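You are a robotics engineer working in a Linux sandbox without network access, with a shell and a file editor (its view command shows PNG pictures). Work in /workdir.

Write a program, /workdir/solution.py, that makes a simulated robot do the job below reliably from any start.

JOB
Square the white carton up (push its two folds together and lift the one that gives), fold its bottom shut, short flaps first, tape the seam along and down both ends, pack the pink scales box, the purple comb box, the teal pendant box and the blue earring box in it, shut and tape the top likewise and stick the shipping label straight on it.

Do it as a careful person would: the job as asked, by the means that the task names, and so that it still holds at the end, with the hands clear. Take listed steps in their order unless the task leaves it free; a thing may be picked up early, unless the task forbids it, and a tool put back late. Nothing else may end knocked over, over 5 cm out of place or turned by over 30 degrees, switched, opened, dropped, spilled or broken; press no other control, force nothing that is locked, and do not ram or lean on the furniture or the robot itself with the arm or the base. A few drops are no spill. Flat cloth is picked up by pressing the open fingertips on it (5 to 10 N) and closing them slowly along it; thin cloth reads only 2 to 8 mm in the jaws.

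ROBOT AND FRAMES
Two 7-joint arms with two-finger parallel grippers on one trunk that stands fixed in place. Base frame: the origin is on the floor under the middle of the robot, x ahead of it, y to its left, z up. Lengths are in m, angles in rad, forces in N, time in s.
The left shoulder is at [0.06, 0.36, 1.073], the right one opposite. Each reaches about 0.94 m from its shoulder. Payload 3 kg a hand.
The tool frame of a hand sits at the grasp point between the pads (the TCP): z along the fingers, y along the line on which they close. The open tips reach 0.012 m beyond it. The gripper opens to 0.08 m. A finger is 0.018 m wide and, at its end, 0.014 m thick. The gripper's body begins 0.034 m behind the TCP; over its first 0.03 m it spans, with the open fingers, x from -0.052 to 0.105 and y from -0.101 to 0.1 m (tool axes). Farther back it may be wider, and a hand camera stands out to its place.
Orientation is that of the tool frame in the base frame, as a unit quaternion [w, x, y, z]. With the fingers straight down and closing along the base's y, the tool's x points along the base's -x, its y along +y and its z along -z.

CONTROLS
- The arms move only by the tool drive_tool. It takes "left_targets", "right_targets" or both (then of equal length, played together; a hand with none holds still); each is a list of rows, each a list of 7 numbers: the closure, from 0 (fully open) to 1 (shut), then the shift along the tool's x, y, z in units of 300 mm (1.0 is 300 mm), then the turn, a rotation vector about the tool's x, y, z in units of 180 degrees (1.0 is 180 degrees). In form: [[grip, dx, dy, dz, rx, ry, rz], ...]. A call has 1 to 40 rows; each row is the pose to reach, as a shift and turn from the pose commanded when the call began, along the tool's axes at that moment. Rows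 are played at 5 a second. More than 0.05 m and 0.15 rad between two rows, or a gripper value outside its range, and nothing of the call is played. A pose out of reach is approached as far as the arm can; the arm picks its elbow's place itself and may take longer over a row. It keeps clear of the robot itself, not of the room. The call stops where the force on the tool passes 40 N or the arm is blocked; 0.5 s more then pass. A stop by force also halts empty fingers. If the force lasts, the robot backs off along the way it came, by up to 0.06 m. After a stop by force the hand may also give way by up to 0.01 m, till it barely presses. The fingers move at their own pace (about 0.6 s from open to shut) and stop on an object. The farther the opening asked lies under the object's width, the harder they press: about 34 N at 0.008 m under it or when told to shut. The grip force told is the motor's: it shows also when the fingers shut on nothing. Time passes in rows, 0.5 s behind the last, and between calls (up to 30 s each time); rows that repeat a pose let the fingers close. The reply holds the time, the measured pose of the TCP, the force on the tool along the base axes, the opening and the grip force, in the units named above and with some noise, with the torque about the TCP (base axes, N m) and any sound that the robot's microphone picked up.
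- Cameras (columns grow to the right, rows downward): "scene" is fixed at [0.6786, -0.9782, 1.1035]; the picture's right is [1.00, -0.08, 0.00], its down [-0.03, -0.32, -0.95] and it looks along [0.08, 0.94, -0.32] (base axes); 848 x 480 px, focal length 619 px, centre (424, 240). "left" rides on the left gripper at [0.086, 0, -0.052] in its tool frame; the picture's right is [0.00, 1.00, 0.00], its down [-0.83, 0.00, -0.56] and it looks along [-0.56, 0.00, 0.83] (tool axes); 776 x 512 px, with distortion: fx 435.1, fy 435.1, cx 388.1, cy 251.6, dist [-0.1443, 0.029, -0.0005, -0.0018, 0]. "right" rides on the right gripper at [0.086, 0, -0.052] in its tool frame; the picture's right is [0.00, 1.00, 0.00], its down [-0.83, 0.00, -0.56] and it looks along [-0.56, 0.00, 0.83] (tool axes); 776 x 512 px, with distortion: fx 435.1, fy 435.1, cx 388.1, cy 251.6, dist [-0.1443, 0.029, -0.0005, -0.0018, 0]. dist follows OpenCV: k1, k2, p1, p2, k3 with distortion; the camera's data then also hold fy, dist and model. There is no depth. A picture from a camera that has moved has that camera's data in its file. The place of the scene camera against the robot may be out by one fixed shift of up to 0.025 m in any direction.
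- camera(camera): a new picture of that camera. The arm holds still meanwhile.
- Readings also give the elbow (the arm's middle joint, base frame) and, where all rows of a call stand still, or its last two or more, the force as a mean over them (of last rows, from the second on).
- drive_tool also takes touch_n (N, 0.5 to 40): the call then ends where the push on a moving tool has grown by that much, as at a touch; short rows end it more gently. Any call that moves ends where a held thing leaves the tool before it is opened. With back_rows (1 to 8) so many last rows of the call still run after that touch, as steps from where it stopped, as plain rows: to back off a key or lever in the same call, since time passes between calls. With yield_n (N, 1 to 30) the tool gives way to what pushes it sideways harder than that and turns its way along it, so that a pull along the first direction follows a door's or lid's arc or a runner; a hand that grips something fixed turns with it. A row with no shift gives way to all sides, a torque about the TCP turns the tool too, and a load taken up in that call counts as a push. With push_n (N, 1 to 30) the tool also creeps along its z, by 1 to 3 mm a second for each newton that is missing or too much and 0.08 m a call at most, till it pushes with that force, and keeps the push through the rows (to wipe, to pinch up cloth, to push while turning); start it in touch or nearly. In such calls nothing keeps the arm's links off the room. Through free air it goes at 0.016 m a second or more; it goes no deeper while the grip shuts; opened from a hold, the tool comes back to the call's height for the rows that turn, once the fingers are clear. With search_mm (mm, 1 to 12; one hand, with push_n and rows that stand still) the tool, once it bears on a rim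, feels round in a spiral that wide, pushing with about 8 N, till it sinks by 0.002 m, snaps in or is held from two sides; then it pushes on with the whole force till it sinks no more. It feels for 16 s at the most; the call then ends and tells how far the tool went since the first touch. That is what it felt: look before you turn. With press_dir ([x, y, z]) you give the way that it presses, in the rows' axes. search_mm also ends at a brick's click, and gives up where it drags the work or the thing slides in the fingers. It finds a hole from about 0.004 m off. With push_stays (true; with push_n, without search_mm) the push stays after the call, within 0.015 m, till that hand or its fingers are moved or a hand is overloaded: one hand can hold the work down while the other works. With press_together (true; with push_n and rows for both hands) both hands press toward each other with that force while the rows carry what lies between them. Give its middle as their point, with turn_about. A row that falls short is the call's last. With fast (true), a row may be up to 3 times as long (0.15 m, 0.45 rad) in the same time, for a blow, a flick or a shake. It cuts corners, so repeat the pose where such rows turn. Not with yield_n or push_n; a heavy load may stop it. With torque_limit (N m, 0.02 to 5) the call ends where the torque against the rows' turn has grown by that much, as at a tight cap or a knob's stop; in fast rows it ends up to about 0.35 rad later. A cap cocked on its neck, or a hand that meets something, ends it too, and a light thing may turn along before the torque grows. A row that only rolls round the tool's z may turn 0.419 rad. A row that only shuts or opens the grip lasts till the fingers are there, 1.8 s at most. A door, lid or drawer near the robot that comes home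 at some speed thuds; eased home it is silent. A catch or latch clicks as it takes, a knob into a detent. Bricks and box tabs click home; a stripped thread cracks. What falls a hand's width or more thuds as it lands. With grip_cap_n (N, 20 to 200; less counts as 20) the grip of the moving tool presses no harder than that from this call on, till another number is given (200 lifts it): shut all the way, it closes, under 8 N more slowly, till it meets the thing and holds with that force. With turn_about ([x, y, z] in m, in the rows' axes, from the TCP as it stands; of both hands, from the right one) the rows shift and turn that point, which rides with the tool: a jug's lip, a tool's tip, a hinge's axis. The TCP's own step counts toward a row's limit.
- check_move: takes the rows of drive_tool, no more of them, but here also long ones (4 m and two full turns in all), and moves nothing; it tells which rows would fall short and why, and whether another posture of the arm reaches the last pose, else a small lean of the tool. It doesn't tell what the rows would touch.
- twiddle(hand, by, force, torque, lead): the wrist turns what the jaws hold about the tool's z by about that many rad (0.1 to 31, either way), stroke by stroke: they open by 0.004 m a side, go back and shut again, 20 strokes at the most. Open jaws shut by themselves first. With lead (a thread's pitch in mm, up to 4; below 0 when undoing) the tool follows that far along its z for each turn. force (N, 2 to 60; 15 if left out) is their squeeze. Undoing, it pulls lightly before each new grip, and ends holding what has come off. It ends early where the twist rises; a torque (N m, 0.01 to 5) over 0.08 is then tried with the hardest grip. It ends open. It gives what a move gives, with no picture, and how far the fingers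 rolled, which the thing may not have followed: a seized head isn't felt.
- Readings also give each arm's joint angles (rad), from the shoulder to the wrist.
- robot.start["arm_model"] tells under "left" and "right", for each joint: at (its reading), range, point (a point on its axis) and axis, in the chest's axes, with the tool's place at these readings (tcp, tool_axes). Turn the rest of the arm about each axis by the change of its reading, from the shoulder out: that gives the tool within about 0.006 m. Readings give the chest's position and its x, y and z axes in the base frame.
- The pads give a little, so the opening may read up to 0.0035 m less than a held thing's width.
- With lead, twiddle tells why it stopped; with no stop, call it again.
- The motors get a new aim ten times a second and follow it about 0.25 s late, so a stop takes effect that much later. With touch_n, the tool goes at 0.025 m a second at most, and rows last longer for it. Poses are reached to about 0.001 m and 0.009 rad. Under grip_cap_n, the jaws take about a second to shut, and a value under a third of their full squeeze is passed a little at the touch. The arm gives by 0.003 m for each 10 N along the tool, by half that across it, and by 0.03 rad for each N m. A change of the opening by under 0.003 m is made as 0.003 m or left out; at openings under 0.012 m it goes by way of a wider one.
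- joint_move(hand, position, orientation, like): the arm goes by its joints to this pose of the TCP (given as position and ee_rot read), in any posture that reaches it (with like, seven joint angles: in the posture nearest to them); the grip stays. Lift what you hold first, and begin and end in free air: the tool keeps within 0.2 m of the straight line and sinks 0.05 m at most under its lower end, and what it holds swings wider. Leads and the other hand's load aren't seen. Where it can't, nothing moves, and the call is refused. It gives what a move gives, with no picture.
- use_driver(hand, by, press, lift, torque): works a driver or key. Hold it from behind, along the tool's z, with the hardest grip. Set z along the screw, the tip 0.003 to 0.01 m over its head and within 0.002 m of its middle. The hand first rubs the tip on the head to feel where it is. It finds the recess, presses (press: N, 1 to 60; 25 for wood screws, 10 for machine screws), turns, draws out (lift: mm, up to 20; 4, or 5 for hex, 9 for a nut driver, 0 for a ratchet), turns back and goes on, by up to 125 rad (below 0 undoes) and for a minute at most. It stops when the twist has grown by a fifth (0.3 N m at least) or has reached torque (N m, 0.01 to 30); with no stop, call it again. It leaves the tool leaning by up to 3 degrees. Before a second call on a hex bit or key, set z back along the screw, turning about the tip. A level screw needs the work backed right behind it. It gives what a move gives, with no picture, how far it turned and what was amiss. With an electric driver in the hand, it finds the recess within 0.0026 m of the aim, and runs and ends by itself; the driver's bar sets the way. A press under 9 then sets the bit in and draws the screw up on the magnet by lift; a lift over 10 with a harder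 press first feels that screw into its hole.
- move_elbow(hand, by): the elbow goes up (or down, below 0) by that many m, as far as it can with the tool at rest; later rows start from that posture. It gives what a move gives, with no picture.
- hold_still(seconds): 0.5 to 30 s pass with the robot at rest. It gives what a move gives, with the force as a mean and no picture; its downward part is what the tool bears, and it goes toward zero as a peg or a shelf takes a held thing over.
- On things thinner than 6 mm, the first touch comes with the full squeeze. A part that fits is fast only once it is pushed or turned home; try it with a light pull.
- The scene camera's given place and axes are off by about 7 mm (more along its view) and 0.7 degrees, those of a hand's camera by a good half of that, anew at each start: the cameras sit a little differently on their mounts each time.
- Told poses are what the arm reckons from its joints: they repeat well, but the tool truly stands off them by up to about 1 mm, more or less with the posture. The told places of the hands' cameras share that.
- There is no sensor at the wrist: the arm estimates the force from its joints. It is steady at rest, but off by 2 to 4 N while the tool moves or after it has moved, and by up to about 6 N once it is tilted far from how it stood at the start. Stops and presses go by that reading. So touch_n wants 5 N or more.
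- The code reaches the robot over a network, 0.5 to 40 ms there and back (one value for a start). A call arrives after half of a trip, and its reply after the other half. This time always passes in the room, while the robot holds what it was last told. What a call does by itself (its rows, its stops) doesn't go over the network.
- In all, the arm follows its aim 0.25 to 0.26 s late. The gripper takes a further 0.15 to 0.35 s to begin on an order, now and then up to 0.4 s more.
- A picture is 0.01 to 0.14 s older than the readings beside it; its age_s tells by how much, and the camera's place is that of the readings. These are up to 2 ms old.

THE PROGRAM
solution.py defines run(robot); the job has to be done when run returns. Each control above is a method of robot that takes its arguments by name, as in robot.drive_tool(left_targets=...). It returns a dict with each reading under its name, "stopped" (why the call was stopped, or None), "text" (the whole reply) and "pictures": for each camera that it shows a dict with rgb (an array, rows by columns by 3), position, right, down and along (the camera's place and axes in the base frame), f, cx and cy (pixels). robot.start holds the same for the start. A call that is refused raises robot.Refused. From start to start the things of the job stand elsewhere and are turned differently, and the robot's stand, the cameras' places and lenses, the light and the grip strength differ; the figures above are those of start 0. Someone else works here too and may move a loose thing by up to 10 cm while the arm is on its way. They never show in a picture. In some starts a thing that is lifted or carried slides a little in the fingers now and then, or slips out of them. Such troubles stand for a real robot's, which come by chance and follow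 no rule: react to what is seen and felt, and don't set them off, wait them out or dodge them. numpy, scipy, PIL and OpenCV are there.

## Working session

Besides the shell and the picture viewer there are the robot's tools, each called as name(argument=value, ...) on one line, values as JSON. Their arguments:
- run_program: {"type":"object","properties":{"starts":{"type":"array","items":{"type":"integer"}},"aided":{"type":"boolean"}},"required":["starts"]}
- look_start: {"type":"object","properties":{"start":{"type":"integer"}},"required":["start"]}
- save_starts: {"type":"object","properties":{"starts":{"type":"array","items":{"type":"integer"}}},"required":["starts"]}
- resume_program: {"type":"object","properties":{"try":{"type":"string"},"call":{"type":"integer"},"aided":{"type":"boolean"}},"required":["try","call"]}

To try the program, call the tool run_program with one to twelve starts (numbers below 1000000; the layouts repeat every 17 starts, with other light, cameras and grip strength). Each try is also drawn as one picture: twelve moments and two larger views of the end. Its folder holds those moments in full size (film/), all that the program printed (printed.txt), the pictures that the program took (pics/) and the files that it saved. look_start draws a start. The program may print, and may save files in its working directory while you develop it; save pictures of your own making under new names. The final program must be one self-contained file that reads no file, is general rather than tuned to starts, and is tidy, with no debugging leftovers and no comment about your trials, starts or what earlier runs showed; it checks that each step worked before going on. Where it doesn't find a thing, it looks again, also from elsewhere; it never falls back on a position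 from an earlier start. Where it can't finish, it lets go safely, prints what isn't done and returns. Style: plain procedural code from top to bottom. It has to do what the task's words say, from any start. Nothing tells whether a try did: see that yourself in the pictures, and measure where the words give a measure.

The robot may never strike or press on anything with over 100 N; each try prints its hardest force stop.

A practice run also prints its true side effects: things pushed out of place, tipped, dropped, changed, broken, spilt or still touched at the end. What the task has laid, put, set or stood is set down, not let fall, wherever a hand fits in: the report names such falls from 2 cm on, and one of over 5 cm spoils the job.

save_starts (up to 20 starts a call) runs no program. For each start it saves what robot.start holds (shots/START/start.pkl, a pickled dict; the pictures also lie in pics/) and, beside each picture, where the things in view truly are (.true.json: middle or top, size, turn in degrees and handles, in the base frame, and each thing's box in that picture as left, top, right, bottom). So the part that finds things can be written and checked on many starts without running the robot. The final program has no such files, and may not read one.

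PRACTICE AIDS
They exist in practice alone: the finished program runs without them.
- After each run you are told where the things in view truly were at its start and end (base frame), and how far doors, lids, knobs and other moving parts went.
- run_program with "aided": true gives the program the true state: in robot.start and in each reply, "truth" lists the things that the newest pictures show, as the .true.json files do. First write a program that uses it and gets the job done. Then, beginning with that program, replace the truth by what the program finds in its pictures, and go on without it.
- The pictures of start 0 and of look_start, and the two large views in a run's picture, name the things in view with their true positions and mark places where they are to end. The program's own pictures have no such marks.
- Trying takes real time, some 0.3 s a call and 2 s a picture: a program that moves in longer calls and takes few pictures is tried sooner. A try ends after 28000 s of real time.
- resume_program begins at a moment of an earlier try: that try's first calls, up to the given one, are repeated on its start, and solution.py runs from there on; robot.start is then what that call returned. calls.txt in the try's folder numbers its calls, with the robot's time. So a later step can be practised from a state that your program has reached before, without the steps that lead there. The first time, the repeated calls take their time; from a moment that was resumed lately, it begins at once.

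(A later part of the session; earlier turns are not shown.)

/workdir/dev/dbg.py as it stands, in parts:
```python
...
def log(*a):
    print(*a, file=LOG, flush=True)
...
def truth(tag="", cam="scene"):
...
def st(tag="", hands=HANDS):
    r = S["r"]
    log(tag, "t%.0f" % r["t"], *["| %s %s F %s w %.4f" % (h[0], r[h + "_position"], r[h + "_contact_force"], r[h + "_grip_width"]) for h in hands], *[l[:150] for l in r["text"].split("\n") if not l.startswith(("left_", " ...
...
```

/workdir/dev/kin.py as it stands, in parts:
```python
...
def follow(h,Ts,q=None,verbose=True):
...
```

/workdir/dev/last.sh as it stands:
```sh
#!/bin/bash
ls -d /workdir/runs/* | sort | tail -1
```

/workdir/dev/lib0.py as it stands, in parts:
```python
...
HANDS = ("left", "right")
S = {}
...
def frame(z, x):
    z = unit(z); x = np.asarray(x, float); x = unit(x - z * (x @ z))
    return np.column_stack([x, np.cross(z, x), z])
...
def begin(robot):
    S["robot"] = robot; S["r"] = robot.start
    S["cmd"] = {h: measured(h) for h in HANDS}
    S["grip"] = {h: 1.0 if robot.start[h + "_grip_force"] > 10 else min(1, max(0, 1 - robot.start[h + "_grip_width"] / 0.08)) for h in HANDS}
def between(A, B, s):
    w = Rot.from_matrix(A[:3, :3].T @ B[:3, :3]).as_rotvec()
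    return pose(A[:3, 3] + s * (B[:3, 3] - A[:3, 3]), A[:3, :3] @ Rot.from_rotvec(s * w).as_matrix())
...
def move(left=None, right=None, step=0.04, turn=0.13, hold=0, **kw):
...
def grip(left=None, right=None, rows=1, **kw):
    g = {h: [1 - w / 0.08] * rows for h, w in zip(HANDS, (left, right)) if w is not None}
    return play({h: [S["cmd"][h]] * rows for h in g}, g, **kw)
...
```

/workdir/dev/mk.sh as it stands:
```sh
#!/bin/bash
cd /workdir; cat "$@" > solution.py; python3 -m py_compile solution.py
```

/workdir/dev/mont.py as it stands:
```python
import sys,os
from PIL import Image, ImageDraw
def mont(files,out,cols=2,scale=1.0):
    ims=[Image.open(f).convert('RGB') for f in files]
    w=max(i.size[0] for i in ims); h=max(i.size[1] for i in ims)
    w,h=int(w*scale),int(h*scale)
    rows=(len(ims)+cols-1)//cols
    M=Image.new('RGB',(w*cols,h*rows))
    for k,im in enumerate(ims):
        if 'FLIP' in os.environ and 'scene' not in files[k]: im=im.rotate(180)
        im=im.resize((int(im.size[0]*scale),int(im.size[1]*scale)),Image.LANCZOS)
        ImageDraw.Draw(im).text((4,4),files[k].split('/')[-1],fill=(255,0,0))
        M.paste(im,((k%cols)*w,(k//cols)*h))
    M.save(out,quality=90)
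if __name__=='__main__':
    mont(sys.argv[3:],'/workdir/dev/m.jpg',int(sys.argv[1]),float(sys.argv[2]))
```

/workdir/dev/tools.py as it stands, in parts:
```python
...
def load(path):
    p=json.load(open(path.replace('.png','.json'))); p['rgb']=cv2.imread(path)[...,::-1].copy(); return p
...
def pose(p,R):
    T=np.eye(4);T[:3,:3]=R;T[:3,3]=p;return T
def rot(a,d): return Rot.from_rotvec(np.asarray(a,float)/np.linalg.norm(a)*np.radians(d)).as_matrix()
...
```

```bash
cd /workdir && d=$(dev/last.sh) && cut -c1-150 $d/log.txt && FLIP=1 python3 dev/mont.py 2 0.8 $d/v00*.png
```

```text
near t24 | r [0.7027, -0.3303, 0.9598] F [-2.9, -1.7, -8.2] w 0.0220
       [0.38, 0.21, -0.12]
z 0.768 t27 | r [0.7031, -0.3304, 0.938] F [-3.5, -0.3, -7.8] w 0.0220
       [0.32, 0.11, -0.21]
z 0.764 t28 | r [0.7033, -0.3303, 0.9343] F [-3.2, -1.8, -6.8] w 0.0220
       [0.24, 0.11, -0.18]
z 0.762 t30 | r [0.7033, -0.3302, 0.9333] F [-3.2, -1.3, -4.0] w 0.0220
       [0.37, -0.18, -0.15]
z 0.760 t31 | r [0.7031, -0.3301, 0.9321] F [-3.9, -1.7, 0.6] w 0.0220
       [0.28, -0.48, -0.18]
z 0.758 t32 | r [0.7033, -0.33, 0.9311] F [-5.1, -0.5, 2.5] w 0.0220
       [0.3, -0.68, -0.3]
x 0.790 t37 | r [0.6936, -0.3304, 0.9306] F [-2.0, -1.8, 1.5] w 0.0218
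       [0.22, -0.69, -0.14]
x 0.770 t39 | r [0.6736, -0.3304, 0.9304] F [-2.0, 0.3, -0.5] w 0.0218
       [0.46, -0.79, -0.21]
x 0.720 t42 | r [0.6237, -0.3311, 0.9303] F [-1.9, 0.1, -0.6] w 0.0218
       [0.49, -0.89, -0.17]
  #1 dragged None yaw None tilt None Bb=0.0 Bt=0.4 Bw=178.0 fb=0.0 ft=0.0 lb=0.0 lt=0.0 lw=2.0 rb=-0.0 rw=2.0 gun [0.671, -0.332, 0.904] 0.0 90
a 70 t46 | r [0.5513, -0.3308, 0.8575] F [-3.2, -1.5, -3.1] w 0.0220
       [0.19, -0.52, -0.15]
x t48 | r [0.5109, -0.331, 0.8573] F [-2.1, -1.3, 0.0] w 0.0220
       [0.13, -0.97, -0.18]
  #2 dragged2 None yaw None tilt None Bb=0.0 Bt=0.4 Bw=178.0 fb=0.0 ft=0.0 lb=0.0 lt=0.0 lw=2.0 rb=-0.0 rw=2.0 gun [0.564, -0.332, 0.858] 0.0 90
a 20 t53 | r [0.647, -0.3305, 0.9515] F [-4.5, -1.2, -1.0] w 0.0246
       [-0.02, -0.4, -0.51]
back t56 | r [0.7072, -0.3294, 0.9568] F [-4.8, -2.0, 11.3] w 0.0218
       [0.01, -0.18, -0.13]
  #3 dragged3 None yaw None tilt None Bb=0.0 Bt=0.4 Bw=178.0 fb=0.0 ft=0.0 lb=0.0 lt=0.0 lw=2.0 rb=-0.0 rw=2.0 gun [0.741, -0.33, 0.915] 0.0 90
up t59 | r [0.6668, -0.3301, 0.9928] F [-2.9, 0.7, -7.2] w 0.0220
       [0.2, -0.08, -0.25]
  #4 up None yaw None tilt None Bb=0.0 Bt=0.4 Bw=178.0 fb=0.0 ft=0.0 lb=0.0 lt=0.0 lw=2.0 rb=-0.0 rw=2.0 gun [0.7, -0.331, 0.951] -1.0 90
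```

View /workdir/dev/m.jpg

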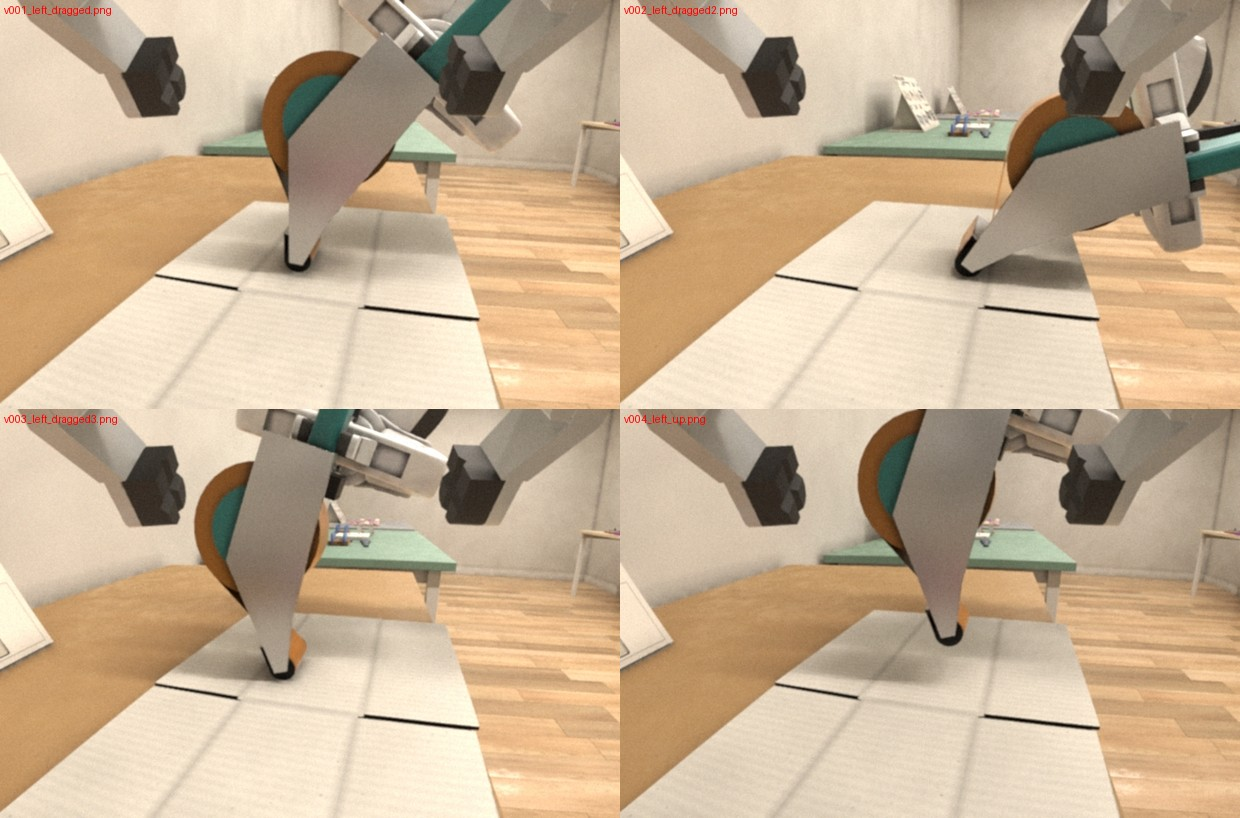

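```bash
cd /workdir && cat dev/layouts.py | head -50; python3 - <<'E'
import json,glob,numpy as np
for s in range(17):
    T={}
    for f in glob.glob(f'/workdir/shots/{s}/pics/*.true.json'):
        d=json.load(open(f)); d=d if isinstance(d,list) else d.get('things',d)
        for t in d: T[t['name']]=t
    def g(n): 
        t=T.get(n); return '%.2f,%.2f,%d'%(t['centre'][0],t['centre'][1],t['yaw']) if t else '-'
    print(s,'|'.join(g(n) for n in ['white carton','teal tape gun','pink scales box','purple comb box','teal pendant box','blue earring box','label feeder','shipping label']), sorted(set(k for k in T if not k.startswith('white carton'))-set(['teal tape gun','pink scales box','purple comb box','teal pendant box','blue earring box','label feeder','shipping label'])))
E
```

```text
import json,pickle,numpy as np
import matplotlib
0 0.72,-0.22,-93|-|0.70,-0.01,-88|0.78,0.02,-83|0.61,0.01,-93|0.68,0.17,101|-|0.90,0.11,-62 []
1 0.72,-0.20,-86|-|0.76,0.23,-58|0.76,0.06,-134|0.66,0.13,80|0.90,0.21,-23|-|0.90,0.03,-85 []
2 0.71,-0.20,-104|-|0.79,0.20,79|0.60,0.10,98|0.62,0.26,-76|0.69,0.16,74|-|0.82,0.06,-85 []
3 0.70,-0.07,-77|-|0.66,0.13,73|0.78,0.17,-70|0.65,0.26,-80|0.85,0.35,-12|-|0.89,0.13,-108 []
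4 0.70,-0.07,-70|-|0.74,0.23,157|0.67,0.41,21|0.62,0.28,9|0.86,0.37,-175|-|0.88,0.16,-95 []
5 0.67,-0.08,-73|-|0.61,0.12,-85|0.73,0.16,64|0.65,0.28,-78|0.83,0.33,131|-|0.88,0.14,-112 []
6 0.72,-0.16,-72|-|0.59,0.13,-123|0.71,0.10,-136|0.58,0.25,39|0.77,0.28,155|0.88,0.10,-79|0.85,0.10,-79 []
7 0.71,-0.14,-79|-|0.65,0.14,-103|0.77,0.08,-65|0.75,0.35,76|0.70,0.25,120|0.90,0.09,-85|0.88,0.09,-85 []
8 0.72,-0.18,-95|-|0.65,0.15,-100|0.62,0.03,15|0.73,0.29,44|0.77,0.16,-94|0.78,0.04,-97|0.75,0.04,-97 []
9 0.72,-0.07,-90|-|0.59,0.12,176|0.72,0.17,80|0.59,0.36,-85|0.72,0.35,147|-|0.83,0.17,-90 []
10 0.72,-0.20,-94|-|0.60,0.05,-87|0.71,0.07,89|0.66,0.18,-173|0.76,0.23,73|0.86,0.07,-90|0.83,0.07,-90 []
11 0.71,-0.22,-78|-|0.61,0.03,180|0.76,0.02,102|0.61,0.19,171|0.72,0.17,167|0.90,0.04,-106|0.88,0.05,-106 []
12 0.69,-0.18,-94|-|0.61,0.03,-99|0.71,0.06,-99|0.79,0.21,-6|0.64,0.20,-99|-|0.85,0.05,-98 []
13 0.72,-0.17,-90|-|0.59,0.01,118|0.75,0.04,99|0.63,0.27,-136|0.61,0.16,-46|0.86,0.07,-90|0.83,0.07,-90 []
14 0.72,-0.17,-90|-|0.59,0.17,-169|0.67,0.04,9|0.80,0.19,31|0.71,0.23,7|0.86,0.07,-90|0.83,0.07,-90 []
15 0.74,-0.17,-83|-|0.60,0.04,-85|0.68,0.07,-91|0.60,0.25,89|0.70,0.21,18|0.87,0.08,-101|0.84,0.08,-101 []
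16 0.71,-0.13,-75|-|0.65,0.14,-4|0.77,0.14,174|0.65,0.25,67|0.74,0.23,-98|-|0.91,0.11,-121 []
```

```bash
cd /workdir && cat > dev/chk2d.py <<'E'
import numpy as np, cv2, sys
sys.path.insert(0,'/workdir/dev')
from tools import rot,pose
X,Y,Z=np.eye(3)
DOWN=np.diag([-1.,1,-1])
HAND=[[(-.009,.012),(.009,.012),(.009,-.036),(-.009,-.036)],[(-.02,-.036),(.02,-.036),(.03,-.06),(.03,-.11),(-.03,-.11),(-.03,-.06)],[(-.052,-.058),(-.03,-.058),(-.03,-.098),(-.052,-.098)],[(.068,-.034),(.108,-.034),(.108,-.072),(.068,-.072)],[(-.044,-.11),(.044,-.11),(.05,-.26),(-.05,-.26)]]
def draw(frames,out='/workdir/dev/m.jpg',cols=4,sc=520,y0=0.38,W=470,Hh=250):
    ims=[]
    for name,polys,hands in frames:
        im=np.full((Hh,W,3),255,np.uint8)
        P=lambda y,z:(int((y0-y)*sc),int(Hh-15-z*sc))
        cv2.line(im,P(1,0),P(-1,0),(0,0,0))
        for p in polys: cv2.polylines(im,[np.array([P(*q) for q in p])],True,(0,0,255))
        for T in hands:
            for p in HAND:
                q=[T@[x,0,z,1] for x,z in p]; cv2.polylines(im,[np.array([P(a[1],a[2]) for a in q])],True,(200,0,0))
        cv2.putText(im,name,(2,12),0,0.4,(0,0,0)); ims.append(im)
    while len(ims)%cols: ims.append(ims[0]*0)
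    cv2.imwrite(out,np.vstack([np.hstack(ims[i:i+cols]) for i in range(0,len(ims),cols)]))
E
cat > dev/t.py <<'E'
import sys; sys.path.insert(0,'/workdir/dev')
from chk2d import *; import kin
def tip(y, z, side, tilt, depth=0.008):
    R = rot(X, -side * tilt) @ rot(Z, side * 90) @ DOWN
    return pose(np.array([0, y, z]) - R @ [0.009, 0, 0.012 - depth], R)
# beta gamma tl tr sl sr(beyond .17: up the back wall) dl dr yv
K=[(0,0,8,8,.24,.17,8,8,-.12),(0,30,15,8,.24,.17,8,8,-.12),(15,40,25,8,.24,.17,8,8,-.115),(26,54,38,15,.24,.17,8,8,-.10),(34,66,52,25,.24,.17,8,8,-.08),(45,72,65,40,.235,.17,4,4,-.05),
(60,76,75,60,.225,.17,0,0,-.01),(75,77,80,75,.22,.21,0,0,.03),(88,77,80,80,.22,.23,0,0,.06),(90,45,80,80,.22,.24,0,0,.06),(90,20,80,78,.22,.26,0,0,.06),(90,0,80,75,.22,.29,0,0,.06)]
fr=[];L=[];R=[]
for b,g,tl,tr,sl,sr,dl,dr,yv in K:
    u=np.array([np.cos(np.radians(b)),np.sin(np.radians(b))]); v=np.array([-np.cos(np.radians(g)),np.sin(np.radians(g))]); V=np.array([yv,0.005])
    l=tip(*(V+sl*u),1,tl,dl/1000); r=tip(*(V+min(sr,.17)*v+max(0,sr-.17)*u),-1,tr,dr/1000)
    fr.append(("%d %d"%(b,g),[[V,V+.24*u,V+.24*u+.17*v,V+.17*v]],[l,r])); L.append(l);R.append(r)
draw(fr)
for c,a in [((.72,-.217),-3),((.71,-.22),12),((.71,-.2),-14),((.70,-.07),20)]:
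    C=pose([*c,.74],rot(Z,a)); print(c,a)
    for h,P in (('left',L),('right',R)):
        o=kin.follow(h,[C@T for T in P],verbose=False); print(h,' '.join('%.0f'%(e*1000) for q,e in o), ' margins',' '.join('%.1f/%d'%(np.minimum(q-kin.M[h]['rng'][:,0],kin.M[h]['rng'][:,1]-q).min(),np.minimum(q-kin.M[h]['rng'][:,0],kin.M[h]['rng'][:,1]-q).argmin()+1) for q,e in o))
E
python3 dev/t.py
```

```text
(0.72, -0.217) -3
left 0 0 0 0 0 0 0 0 0 0 0 0  margins 0.1/7 0.2/7 0.4/7 0.6/7 0.8/2 0.8/2 0.8/2 0.8/2 0.7/2 0.7/2 0.7/2 0.7/2
right 0 0 0 0 0 0 0 0 0 0 0 0  margins 0.9/2 0.9/7 0.9/7 0.9/7 1.0/7 1.1/7 1.1/2 1.1/2 1.1/2 1.0/2 0.9/2 0.9/2
(0.71, -0.22) 12
left 0 0 0 0 0 0 0 0 0 0 0 0  margins 0.1/7 0.2/7 0.4/7 0.6/7 0.9/2 1.0/2 0.9/5 0.8/5 0.9/5 0.9/5 0.9/5 0.9/5
right 0 0 0 0 0 0 0 0 0 0 0 0  margins 0.7/2 0.9/2 0.9/2 1.0/2 1.0/2 1.0/2 0.9/2 0.9/2 0.9/2 0.8/2 0.7/2 0.6/2
(0.71, -0.2) -14
left 3 0 12 19 23 25 25 24 22 21 21 21  margins 0.2/2 0.1/2 0.2/2 0.2/2 0.2/4 0.2/4 0.2/4 0.2/4 0.2/4 0.2/4 0.2/4 0.2/4
right 0 0 0 0 0 0 0 0 0 0 0 0  margins 0.9/7 0.8/7 0.7/7 0.8/7 0.9/7 1.0/7 1.1/4 1.1/4 1.2/4 1.1/4 1.1/2 1.0/2
(0.7, -0.07) 20
left 0 0 0 0 0 0 0 0 0 0 0 0  margins 0.1/7 0.3/7 0.5/7 0.9/7 1.1/4 1.0/5 0.9/5 0.9/5 0.9/5 0.9/5 0.9/5 0.9/5
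right 0 0 0 0 0 0 0 0 0 0 0 0  margins 0.6/2 0.8/2 0.9/2 0.9/2 1.0/2 0.9/2 0.9/2 0.8/2 0.9/2 0.7/2 0.6/2 0.6/2
```

View /workdir/dev/m.jpg

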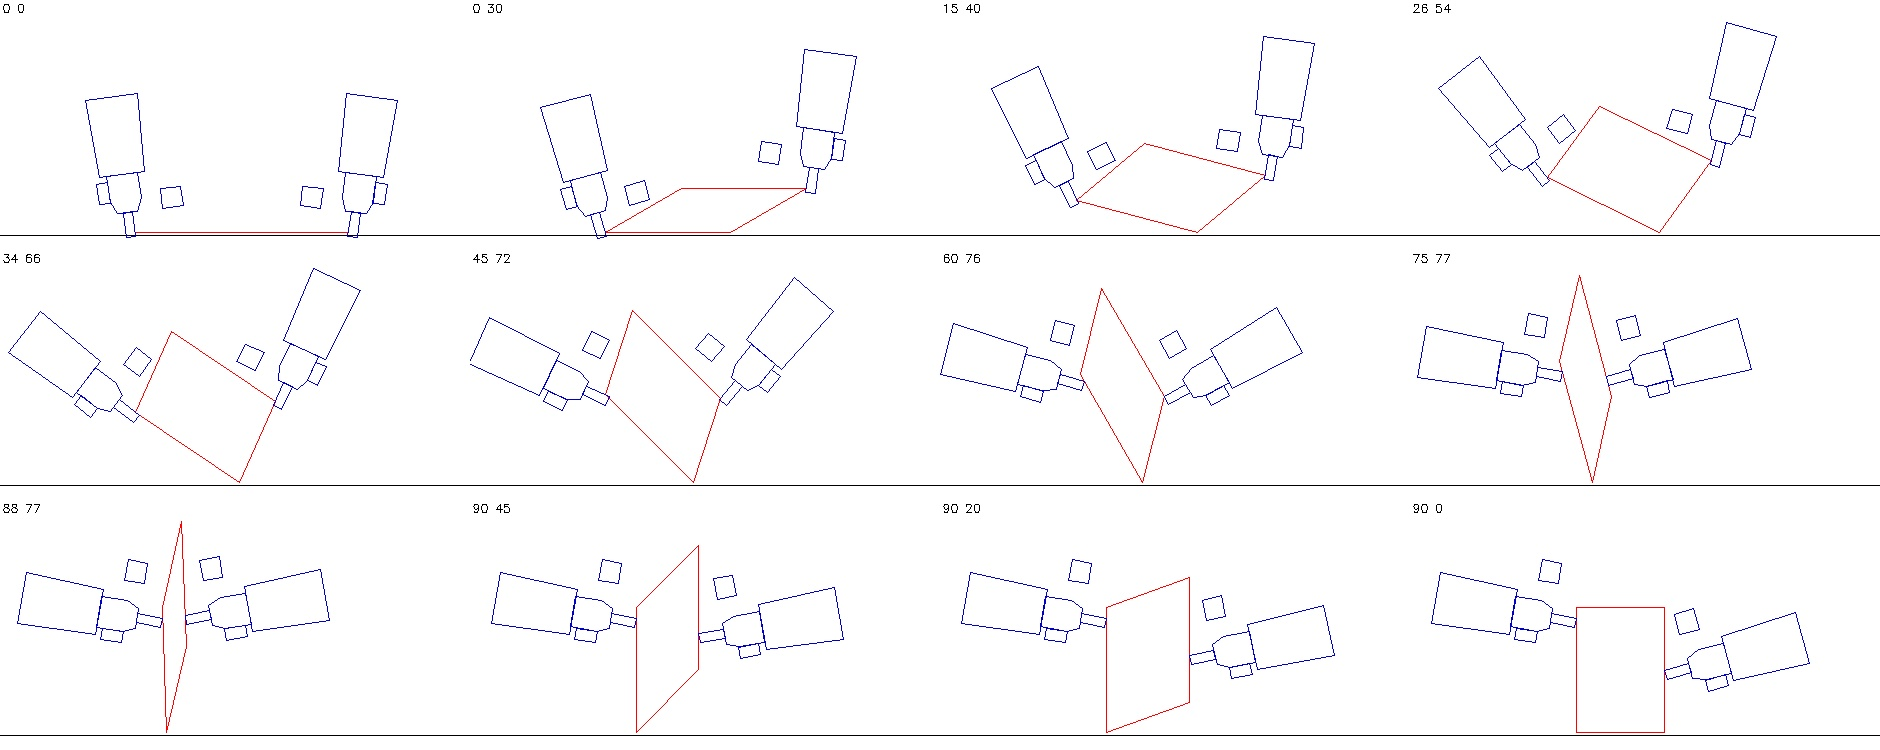

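```bash
cd /workdir && cat > dev/p.py <<'E'
def run(robot):
    begin(robot)
    T = {t["name"]: t for t in robot.start["truth"]}
    c = np.array(T["white carton"]["centre"]); a = T["white carton"]["yaw"] + 90
    C = pose([c[0], c[1], 0.74], rot(Z, a))
    def tip(y, z, side, tilt, depth=0.008):
        R = rot(X, -side * tilt) @ rot(Z, side * 90) @ DOWN
        return C @ pose(np.array([0, y, z]) - R @ [0.009, 0, 0.012 - depth], R)
    grip(left=0.05, right=0.05)
    move(left=tip(0.135, 0.12, 1, 8), right=tip(-0.305, 0.12, -1, 8))
    move(left=tip(0.135, 0.03, 1, 8), right=tip(-0.305, 0.03, -1, 8))
    move(left=tip(0.135, 0.009, 1, 8), right=tip(-0.305, 0.009, -1, 8), step=0.006, hold=2); st("low")
    for d in np.arange(0.009, 0.025, 0.002):
        move(left=tip(0.135 - d, 0.009, 1, 8), right=tip(-0.305 + d, 0.009, -1, 8), hold=2)
        if S["r"]["left_contact_force"][1] - S["r"]["right_contact_force"][1] > 14: break
    st("d %.3f" % d)
    yl, yr = 0.135 - d, -0.305 + d
    yb = yl - 0.24; w = yb - yr
    def hands(b, g, tl, tr, sl, sr, dl, dr, dv):
        u = np.array([np.cos(np.radians(b)), np.sin(np.radians(b))]); v = np.array([-np.cos(np.radians(g)), np.sin(np.radians(g))]); V = np.array([yb + dv, 0.009])
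        sr += w - 0.17
        return tip(*(V + sl * u), 1, tl, dl / 1000), tip(*(V + min(sr, w) * v + max(0, sr - w) * u), -1, tr, dr / 1000)
    S["k"] = np.array((0,0,8,8,.24,.17,8,8,0))
    def go(*k, n=12):
        P = [hands(*(S["k"] + (np.array(k) - S["k"]) * (i + 1) / n)) for i in range(n)]; S["k"] = np.array(k)
        move(left=[p[0] for p in P], right=[p[1] for p in P], hold=2); st("b %d g %d" % k[:2])
    go(0,10,8,8,.24,.17,8,8,0); go(0,30,15,8,.24,.17,8,8,0); go(15,40,25,8,.24,.17,8,8,.005); go(26,54,38,15,.24,.17,8,8,.02); truth("80")
    go(34,66,52,25,.24,.17,8,8,.04); go(45,72,65,40,.235,.17,4,4,.07); truth("117")
    go(60,76,75,60,.225,.17,0,0,.10); truth("136"); go(75,77,80,75,.22,.21,0,0,.12); truth("152")
    go(85,75,80,80,.22,.23,0,0,.13); truth("160")
    go(90,45,80,80,.22,.24,0,0,.13); truth("135"); go(90,20,80,78,.22,.26,0,0,.13); truth("110"); go(90,0,80,75,.22,.29,0,0,.13); truth("90")
    l, r = S["cmd"]["left"], S["cmd"]["right"]
    move(left=pose([0, .04, 0], np.eye(3)) @ l, right=pose([0, -.04, 0], np.eye(3)) @ r, step=0.004, hold=5); truth("free")
    robot.hold_still(seconds=10); truth("free10")
E
dev/mk.sh dev/lib0.py dev/dbg.py dev/p.py
```

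```text
(no output)
```

run_program(starts=[9], aided=true)

```text
start 9: the program ran to its end; ended at 60 s after 34 calls; force stops 4, the hardest at 67 N; side effects: none; picture: runs/014_start9/film.png
truly, at the start (base frame, m): white carton middle [0.725, -0.065, 0.742], turned -90.0 degrees; pink scales box middle [0.586, 0.123, 0.756], turned 176.0 degrees; white carton inside top [0.68, -0.065, 0.828], turned -90.0 degrees; purple comb box middle [0.718, 0.169, 0.752], turned 80.0 degrees; teal pendant box middle [0.59, 0.364, 0.754], turned -85.0 degrees; blue earring box middle [0.723, 0.354, 0.755], turned 147.0 degrees; shipping label middle [0.83, 0.17, 0.815], turned -90.0 degrees; white carton back bottom flap middle [0.631, -0.235, 0.752], turned to 0.0 degrees (shut 90.0, open 0.0); white carton right bottom flap middle [0.635, -0.27, 0.745], turned to -0.0 degrees (shut 90.0, open 0.0); white carton front bottom flap middle [0.631, -0.065, 0.742], turned to 0.0 degrees (shut 90.0, open 0.0); white carton left bottom flap middle [0.635, -0.03, 0.749], turned to 0.0 degrees (shut 90.0, open 0.0); white carton back wall middle [0.725, -0.235, 0.752], turned to 178.0 degrees (shut 90.0, open 0.0); white carton right wall middle [0.725, -0.271, 0.745], turned to 2.0 degrees (shut 90.0, open 0.0); white carton left wall middle [0.725, -0.03, 0.749], turned to 2.0 degrees (shut 90.0, open 0.0); white carton back top flap middle [0.819, -0.235, 0.752], turned to 0.0 degrees (shut 90.0, open 0.0); white carton right top flap middle [0.815, -0.27, 0.745], turned to -0.0 degrees (shut 90.0, open 0.0)
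truly, at the end (base frame, m): white carton middle [0.729, -0.018, 0.863], turned 90.0 degrees; pink scales box middle [0.586, 0.123, 0.756], turned 176.0 degrees; purple comb box middle [0.718, 0.169, 0.752], turned 80.0 degrees; teal pendant box middle [0.59, 0.364, 0.754], turned -85.0 degrees; blue earring box middle [0.723, 0.354, 0.755], turned 147.0 degrees; shipping label middle [0.83, 0.17, 0.815], turned -90.0 degrees; white carton back wall middle [0.729, -0.192, 0.863], turned to 86.8 degrees (shut 90.0, open 0.0); white carton left wall middle [0.729, -0.112, 0.985], turned to 93.2 degrees (shut 90.0, open 0.0); white carton back bottom flap middle [0.636, -0.192, 0.863], turned to 0.0 degrees (shut 90.0, open 0.0); white carton back top flap middle [0.823, -0.192, 0.863], turned to 0.0 degrees (shut 90.0, open 0.0); white carton front bottom flap middle [0.636, -0.018, 0.863], turned to 0.1 degrees (shut 90.0, open 0.0); white carton front top flap middle [0.823, -0.019, 0.863], turned to 0.9 degrees (shut 90.0, open 0.0); white carton left bottom flap middle [0.639, -0.112, 0.985], turned to -0.0 degrees (shut 90.0, open 0.0); white carton left top flap middle [0.819, -0.112, 0.985], turned to -0.0 degrees (shut 90.0, open 0.0); white carton right wall middle [0.729, -0.098, 0.742], turned to 93.2 degrees (shut 90.0, open 0.0); teal tape gun middle [0.734, -0.476, 0.769], turned 2.0 degrees
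truly, parts that move: white carton back bottom flap turns from 90 (shut) to 0 (open) degrees: 0 at the start, 0 to 0 on the way, 0 at the end; white carton right bottom flap turns from 90 (shut) to 0 (open) degrees: -0 at the start, -0 to -0 on the way, -0 at the end; white carton front bottom flap turns from 90 (shut) to 0 (open) degrees: 0 at the start, 0 to 0.1 on the way, 0.1 at the end; white carton left bottom flap turns from 90 (shut) to 0 (open) degrees: 0 at the start, 0 to 0 on the way, -0 at the end; white carton back wall turns from 90 (shut) to 0 (open) degrees: 178 at the start, 45 to 178 on the way, 86.8 at the end; white carton right wall turns from 90 (shut) to 0 (open) degrees: 2 at the start, 2 to 135 on the way, 93.2 at the end; white carton left wall turns from 90 (shut) to 0 (open) degrees: 2 at the start, 2 to 135 on the way, 93.2 at the end; white carton back top flap turns from 90 (shut) to 0 (open) degrees: 0 at the start, 0 to 0 on the way, 0 at the end
```

```bash
cd /workdir && d=$(dev/last.sh) && cut -c1-230 $d/log.txt && python3 dev/mont.py 3 0.6 $d/v00*.png; cat $d/calls.txt | tr '\n' ';'
```

```text
low t7 | l [0.7249, 0.0797, 0.7533] F [-0.5, 1.8, 2.8] w 0.0501 | r [0.7258, -0.3798, 0.7557] F [-0.6, 0.5, 7.4] w 0.0500
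d 0.019 t14 | l [0.7259, 0.0653, 0.7532] F [-0.5, 9.6, 7.0] w 0.0500 | r [0.7252, -0.3652, 0.7534] F [0.0, -9.9, 4.7] w 0.0500
b 0 g 10 t18 | l [0.7262, 0.0657, 0.7532] F [-0.1, 10.5, 7.1] w 0.0500 | r [0.7246, -0.3636, 0.7795] F [-0.7, -12.2, 1.7] w 0.0500
b 0 g 30 t21 | l [0.7265, 0.0672, 0.7539] F [0.1, 14.6, 8.6] w 0.0498 | r [0.7253, -0.3429, 0.8338] F [-0.1, -9.7, 3.3] w 0.0500
b 15 g 40 t24 | l [0.7247, 0.0597, 0.8101] F [0.1, 5.8, -0.5] w 0.0500 | r [0.7248, -0.3194, 0.8561] F [1.2, -5.2, 3.4] w 0.0500
b 26 g 54 t28 | l [0.7249, 0.0564, 0.8514] F [-0.7, 3.7, -0.6] w 0.0500 | r [0.725, -0.2737, 0.8815] F [1.1, -0.7, -0.2] w 0.0500
  #1 80 [0.724, -0.066, 0.795] yaw -90.0 tilt 26 Bb=-0.0 Bt=-0.0 Bw=95.6 lb=-0.0 lt=-0.0 lw=84.4 rb=-0.0 rt=-0.0 rw=84.4 
b 34 g 66 t31 | l [0.7249, 0.0596, 0.8784] F [-0.6, 4.7, -1.5] w 0.0500 | r [0.7248, -0.2252, 0.8968] F [0.6, -2.8, 1.0] w 0.0500
b 45 g 72 t34 | l [0.7249, 0.0591, 0.9097] F [-1.6, 4.9, -1.0] w 0.0500 | r [0.7252, -0.1812, 0.9037] F [0.9, -2.5, -0.2] w 0.0500
  #2 117 [0.724, -0.041, 0.826] yaw -90.0 tilt 45 Bw=57.8 fb=0.1 ft=0.1 lb=-0.0 lt=-0.0 lw=122.2 rb=-0.0 rt=-0.0 rw=122.2 
b 60 g 76 t38 | l [0.7273, 0.0475, 0.9391] F [-2.3, 19.9, 3.1] w 0.0500 | r [0.7266, -0.1522, 0.9032] F [-0.1, -17.7, -3.4] w 0.0500
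  #3 136 [0.724, -0.032, 0.842] yaw -90.0 tilt 57 Bw=45.0 fb=0.1 ft=0.1 lb=-0.0 lt=-0.0 lw=135.0 rb=-0.0 rt=-0.0 rw=135.0 
b 75 g 77 t40 | l [0.7322, 0.0465, 0.949] F [-2.6, 6.6, 0.7] w 0.0500 | r [0.7296, -0.1522, 0.9128] F [0.4, -3.7, 0.0] w 0.0500 stops so far: 1, the hardest at 40 N stopped in row 6 (left hand): the force on the tool passed its li
  #4 152 [0.729, -0.031, 0.851] yaw -90.0 tilt 59 Bw=45.0 fb=0.1 ft=0.1 lb=-0.0 lt=-0.0 lw=135.0 rb=-0.0 rt=-0.0 rw=135.0 
b 85 g 75 t41 | l [0.7364, 0.0466, 0.9553] F [0.3, 7.6, -0.1] w 0.0500 | r [0.7313, -0.1566, 0.9235] F [-0.1, -5.6, -2.7] w 0.0500 stops so far: 2, the hardest at 67 N stopped in row 3 (left hand): the force on the tool passed its
  #5 160 [0.733, -0.035, 0.859] yaw -90.0 tilt 57 Bw=45.6 fb=0.1 ft=0.1 lb=-0.0 lt=-0.0 lw=134.4 rb=-0.0 rt=-0.0 rw=134.4 
b 90 g 45 t42 | l [0.739, 0.0323, 0.9589] F [-2.0, 4.1, 0.9] w 0.0500 | r [0.7338, -0.1686, 0.9289] F [0.3, -7.7, -1.6] w 0.0500 stops so far: 3, the hardest at 67 N stopped in row 3 (left hand): the force on the tool passed its l
  #6 135 [0.736, -0.049, 0.864] yaw -90.0 tilt 56 Bw=45.0 fb=0.1 ft=0.1 lb=-0.0 lt=-0.0 lw=135.0 rb=-0.0 rt=-0.0 rw=135.0 
b 90 g 20 t43 | l [0.736, -0.0118, 0.9632] F [-2.1, 3.1, 0.5] w 0.0500 | r [0.7279, -0.2077, 0.9212] F [1.0, -5.1, -0.2] w 0.0500 stops so far: 4, the hardest at 67 N stopped in row 3 (left hand): the force on the tool passed its 
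  #7 110 [0.729, -0.079, 0.857] yaw -101.0 tilt 64 Bb=0.0 Bt=0.0 Bw=46.7 lb=-0.0 lt=-0.0 lw=133.3 rb=-0.0 rt=-0.0 rw=133.3 
b 90 g 0 t46 | l [0.7269, -0.043, 0.9616] F [-1.5, 3.5, -0.1] w 0.0500 | r [0.7249, -0.2321, 0.8649] F [0.1, -0.2, 0.2] w 0.0500 stops so far: 4, the hardest at 67 N
  #8 90 [0.729, -0.037, 0.861] yaw 90.0 tilt 102 Bb=0.0 Bt=0.0 Bw=77.9 fb=0.1 ft=0.9 lb=-0.0 lt=-0.0 lw=102.1 rw=102.1 
  #9 free [0.729, -0.019, 0.863] yaw 90.0 tilt 94 Bb=0.0 Bt=0.0 Bw=86.5 fb=0.1 ft=0.9 lb=-0.0 lt=-0.0 lw=93.5 rw=93.5 
  #10 free10 [0.729, -0.018, 0.863] yaw 90.0 tilt 93 Bb=0.0 Bt=0.0 Bw=86.8 fb=0.1 ft=0.9 lb=-0.0 lt=-0.0 lw=93.2 rw=93.2 
1 1.2 s drive_tool;2 4.4 s drive_tool;3 5.6 s drive_tool;4 7.3 s drive_tool;5 8.5 s drive_tool;6 9.6 s drive_tool;7 10.8 s drive_tool;8 11.9 s drive_tool;9 13.0 s drive_tool;10 14.2 s drive_tool;11 17.5 s drive_tool;12 20.9 s drive_tool;13 24.2 s drive_tool;14 27.6 s drive_tool;15 27.6 s camera;16 31.0 s drive_tool;17 34.3 s drive_tool;18 34.4 s camera;19 37.7 s drive_tool;20 37.8 s camera;21 39.5 s drive_tool;22 39.5 s camera;23 40.6 s drive_tool;24 40.6 s camera;25 41.6 s drive_tool;26 41.6 s camera;27 42.8 s drive_tool;28 42.8 s camera;29 46.2 s drive_tool;30 46.2 s camera;31 49.8 s drive_tool;32 49.8 s camera;33 60.4 s hold_still;34 60.4 s camera;
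```

View /workdir/dev/m.jpg

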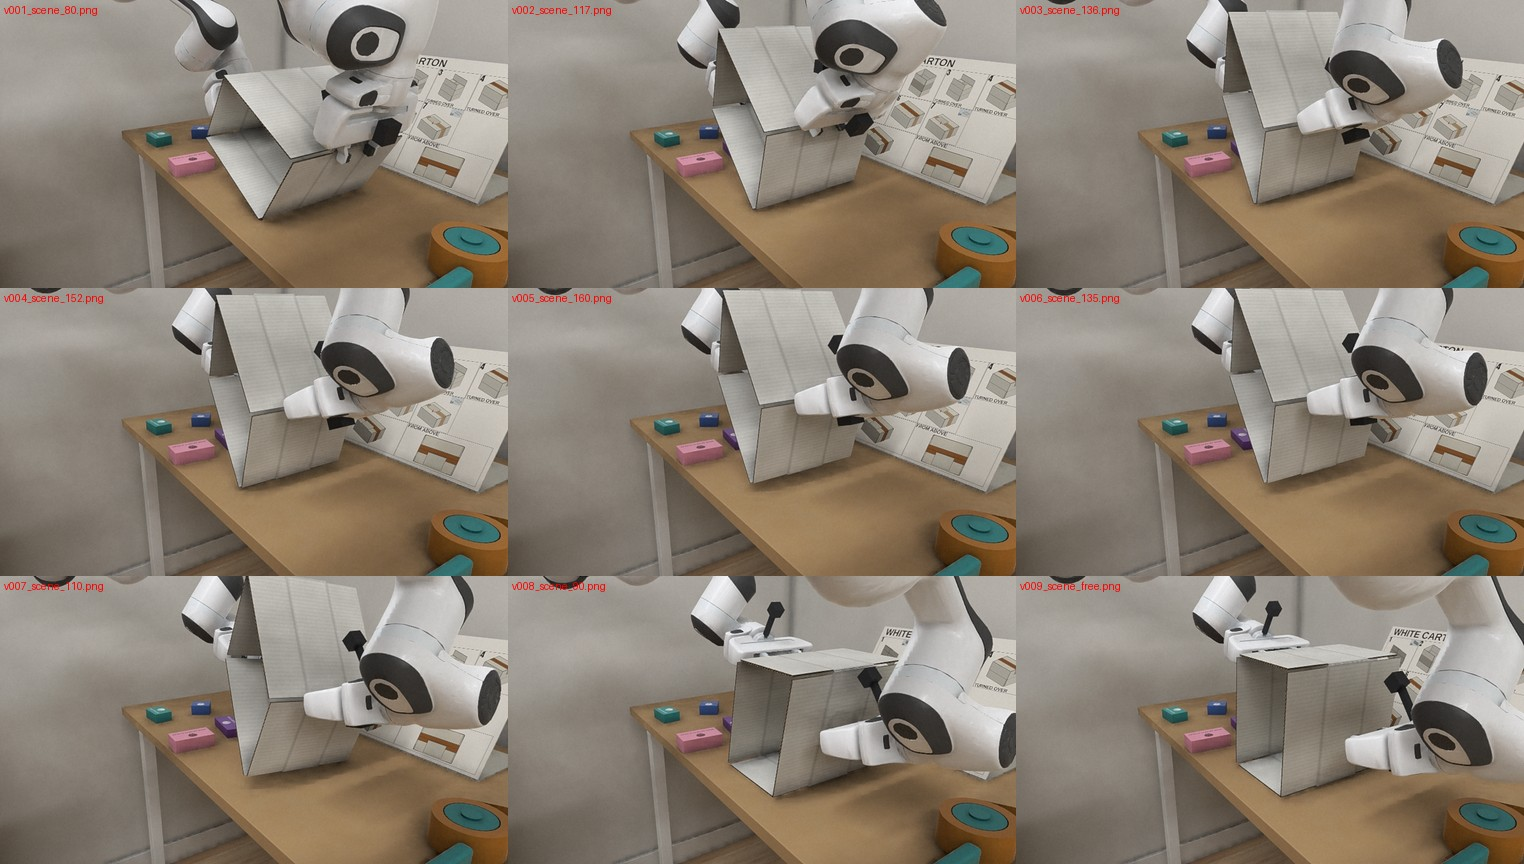

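```bash
cd /workdir && cat > dev/s1.py <<'E'
def shift(v):
    return pose(v, np.eye(3))
def square(C, hold=3):
    def tip(y, z, side, tilt, depth=0.008):
        R = rot(X, -side * tilt) @ rot(Z, side * 90) @ DOWN
        return C @ pose(np.array([0, y, z]) - R @ [0.009, 0, 0.012 - depth], R)
    grip(left=0.05, right=0.05)
    move(left=[tip(0.135, 0.12, 1, 8), tip(0.135, 0.03, 1, 8)], right=[tip(-0.305, 0.12, -1, 8), tip(-0.305, 0.03, -1, 8)])
    move(left=tip(0.135, 0.010, 1, 8), right=tip(-0.305, 0.010, -1, 8), step=0.006, hold=2)
    for d in np.arange(0.009, 0.025, 0.002):
        move(left=tip(0.135 - d, 0.010, 1, 8), right=tip(-0.305 + d, 0.010, -1, 8), hold=2)
        if S["r"]["left_contact_force"][1] - S["r"]["right_contact_force"][1] > 14: break
    st("d %.3f" % d)
    yl, yr = 0.135 - d, -0.305 + d
    yb = yl - 0.24; w = yb - yr
    def hands(b, g, tl, tr, sl, sr, dl, dr, dv, out):
        u = np.array([np.cos(np.radians(b)), np.sin(np.radians(b))]); v = np.array([-np.cos(np.radians(g)), np.sin(np.radians(g))]); V = np.array([yb + dv, 0.009])
        sr += w - 0.17
        return tip(*(V + sl * u + [out, 0]), 1, tl, dl / 1000), tip(*(V + min(sr, w) * v + max(0, sr - w) * u - [out, 0]), -1, tr, dr / 1000)
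    S["k"] = np.array((0,0,8,8,.24,.17,8,8,0,0))
    def go(*k, n=12, **kw):
        P = [hands(*(S["k"] + (np.array(k) - S["k"]) * (i + 1) / n)) for i in range(n)]; S["k"] = np.array(k)
        move(left=[p[0] for p in P], right=[p[1] for p in P], hold=2, **kw); st("b %d g %d" % k[:2])
    go(0,10,8,8,.24,.17,8,8,0,0,n=8); go(0,30,15,8,.24,.17,8,8,0,0.001); go(15,40,25,8,.24,.17,8,8,.005,0.001); go(26,54,38,15,.24,.17,8,8,.02,0.002)
    go(34,66,52,25,.24,.17,8,8,.04,.003); go(45,72,65,40,.235,.17,4,4,.07,.004); truth("117")
    go(57,75,75,58,.225,.165,0,0,.09,.004); truth("132")
    S["robot"].hold_still(seconds=hold); truth("held")
    go(72,55,78,62,.22,.165,0,0,.11,.004); truth("127")
    go(88,36,80,72,.22,.18,0,0,.13,.004); truth("124")
    go(90,20,80,76,.22,.23,0,0,.13,.005); truth("110"); go(90,0,80,76,.22,.29,0,0,.13,.009); truth("90")
    l, r = S["cmd"]["left"], S["cmd"]["right"]
    move(left=shift(0.03 * C[:3, 1]) @ l, right=shift(-0.03 * C[:3, 1]) @ r, step=0.005, hold=5); T = truth("free")
    return C @ shift([0, yb + 0.13 - w / 2, 0.1235])
E
cat > dev/p.py <<'E'
def run(robot):
    begin(robot)
    T = {t["name"]: t for t in robot.start["truth"]}
    c = np.array(T["white carton"]["centre"]); a = T["white carton"]["yaw"] + 90
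    K = square(pose([c[0], c[1], 0.74], rot(Z, a)))
    log(K)
    def both(K, half, dz=0.02):
        return dict(left=K @ pose([0, half + 0.012, dz], frame(-Y, -X)), right=K @ pose([0, -half - 0.012, dz], frame(Y, -X)))
    up = lambda d: {h: shift([0, 0, d]) @ S["cmd"][h] for h in HANDS}
    move(**both(K, 0.12, 0.07)); grip(left=0.07, right=0.07); move(**both(K, 0.12)); st("ready"); truth("ready")
    for half in np.arange(0.094, 0.08, -0.0015):
        move(**both(K, half), step=0.008, hold=2); st("half %.4f" % half)
        if S["r"]["left_contact_force"][1] - S["r"]["right_contact_force"][1] > 20: break
    truth("held")
    K1 = shift([0, 0, 0.08]) @ K
    move(**both(K1, half), step=0.015, hold=2); st("up"); truth("up")
    K2 = pose([0.68, K[1, 3], 0.74 + 0.2], rot(Y, 90))
    P = [both(between(K1, K2, (i + 1) / 16), half) for i in range(16)]
    move(left=[p["left"] for p in P], right=[p["right"] for p in P], hold=2); st("turned"); truth("turned")
    for z in [0.15, 0.141, 0.139, 0.137]:
        K3 = pose([0.68, K[1, 3], 0.74 + z], rot(Y, 90))
        move(**both(K3, half), step=0.01, hold=2); st("z %.3f" % z)
    truth("down")
    move(**both(K3, 0.12), step=0.005, hold=5); log(truth("free"))
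E
dev/mk.sh dev/lib0.py dev/dbg.py dev/s1.py dev/p.py
```

```text
(no output)
```

run_program(starts=[9], aided=true)

```text
start 9: the program ran to its end; ended at 80 s after 47 calls; force stops 0; side effects: none; picture: runs/015_start9/film.png
truly, at the start (base frame, m): white carton middle [0.725, -0.065, 0.742], turned -90.0 degrees; pink scales box middle [0.586, 0.123, 0.756], turned 176.0 degrees; white carton inside top [0.68, -0.065, 0.828], turned -90.0 degrees; purple comb box middle [0.718, 0.169, 0.752], turned 80.0 degrees; teal pendant box middle [0.59, 0.364, 0.754], turned -85.0 degrees; blue earring box middle [0.723, 0.354, 0.755], turned 147.0 degrees; shipping label middle [0.83, 0.17, 0.815], turned -90.0 degrees; white carton back bottom flap middle [0.631, -0.235, 0.752], turned to 0.0 degrees (shut 90.0, open 0.0); white carton right bottom flap middle [0.635, -0.27, 0.745], turned to -0.0 degrees (shut 90.0, open 0.0); white carton front bottom flap middle [0.631, -0.065, 0.742], turned to 0.0 degrees (shut 90.0, open 0.0); white carton left bottom flap middle [0.635, -0.03, 0.749], turned to 0.0 degrees (shut 90.0, open 0.0); white carton back wall middle [0.725, -0.235, 0.752], turned to 178.0 degrees (shut 90.0, open 0.0); white carton right wall middle [0.725, -0.271, 0.745], turned to 2.0 degrees (shut 90.0, open 0.0); white carton left wall middle [0.725, -0.03, 0.749], turned to 2.0 degrees (shut 90.0, open 0.0); white carton back top flap middle [0.819, -0.235, 0.752], turned to 0.0 degrees (shut 90.0, open 0.0); white carton right top flap middle [0.815, -0.27, 0.745], turned to -0.0 degrees (shut 90.0, open 0.0)
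truly, at the end (base frame, m): white carton middle [0.724, -0.058, 0.863], turned -90.0 degrees; pink scales box middle [0.586, 0.123, 0.756], turned 176.0 degrees; purple comb box middle [0.718, 0.169, 0.752], turned 80.0 degrees; teal pendant box middle [0.59, 0.364, 0.754], turned -85.0 degrees; blue earring box middle [0.723, 0.354, 0.755], turned 147.0 degrees; shipping label middle [0.83, 0.17, 0.815], turned -90.0 degrees; white carton back wall middle [0.724, -0.232, 0.863], turned to 95.0 degrees (shut 90.0, open 0.0); white carton back bottom flap middle [0.63, -0.232, 0.863], turned to 0.0 degrees (shut 90.0, open 0.0); white carton front bottom flap middle [0.63, -0.058, 0.863], turned to 0.0 degrees (shut 90.0, open 0.0); white carton back top flap middle [0.818, -0.231, 0.863], turned to 0.0 degrees (shut 90.0, open 0.0); white carton front top flap middle [0.817, -0.058, 0.863], turned to 0.1 degrees (shut 90.0, open 0.0); white carton left wall middle [0.724, -0.134, 0.985], turned to 85.0 degrees (shut 90.0, open 0.0); white carton left bottom flap middle [0.634, -0.135, 0.984], turned to 0.1 degrees (shut 90.0, open 0.0); white carton right wall middle [0.724, -0.155, 0.742], turned to 85.0 degrees (shut 90.0, open 0.0); white carton right bottom flap middle [0.634, -0.155, 0.742], turned to 0.0 degrees (shut 90.0, open 0.0); white carton left top flap middle [0.814, -0.134, 0.984], turned to 0.1 degrees (shut 90.0, open 0.0)
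truly, parts that move: white carton back bottom flap turns from 90 (shut) to 0 (open) degrees: 0 at the start, 0 to 0 on the way, 0 at the end; white carton right bottom flap turns from 90 (shut) to 0 (open) degrees: -0 at the start, -0 to -0 on the way, 0 at the end; white carton front bottom flap turns from 90 (shut) to 0 (open) degrees: 0 at the start, 0 to 0 on the way, 0 at the end; white carton left bottom flap turns from 90 (shut) to 0 (open) degrees: 0 at the start, 0 to 0.1 on the way, 0.1 at the end; white carton back wall turns from 90 (shut) to 0 (open) degrees: 178 at the start, 45 to 178 on the way, 95 at the end; white carton right wall turns from 90 (shut) to 0 (open) degrees: 2 at the start, 2 to 135 on the way, 85 at the end; white carton left wall turns from 90 (shut) to 0 (open) degrees: 2 at the start, 2 to 135 on the way, 85 at the end; white carton back top flap turns from 90 (shut) to 0 (open) degrees: 0 at the start, 0 to 0 on the way, 0 at the end
```

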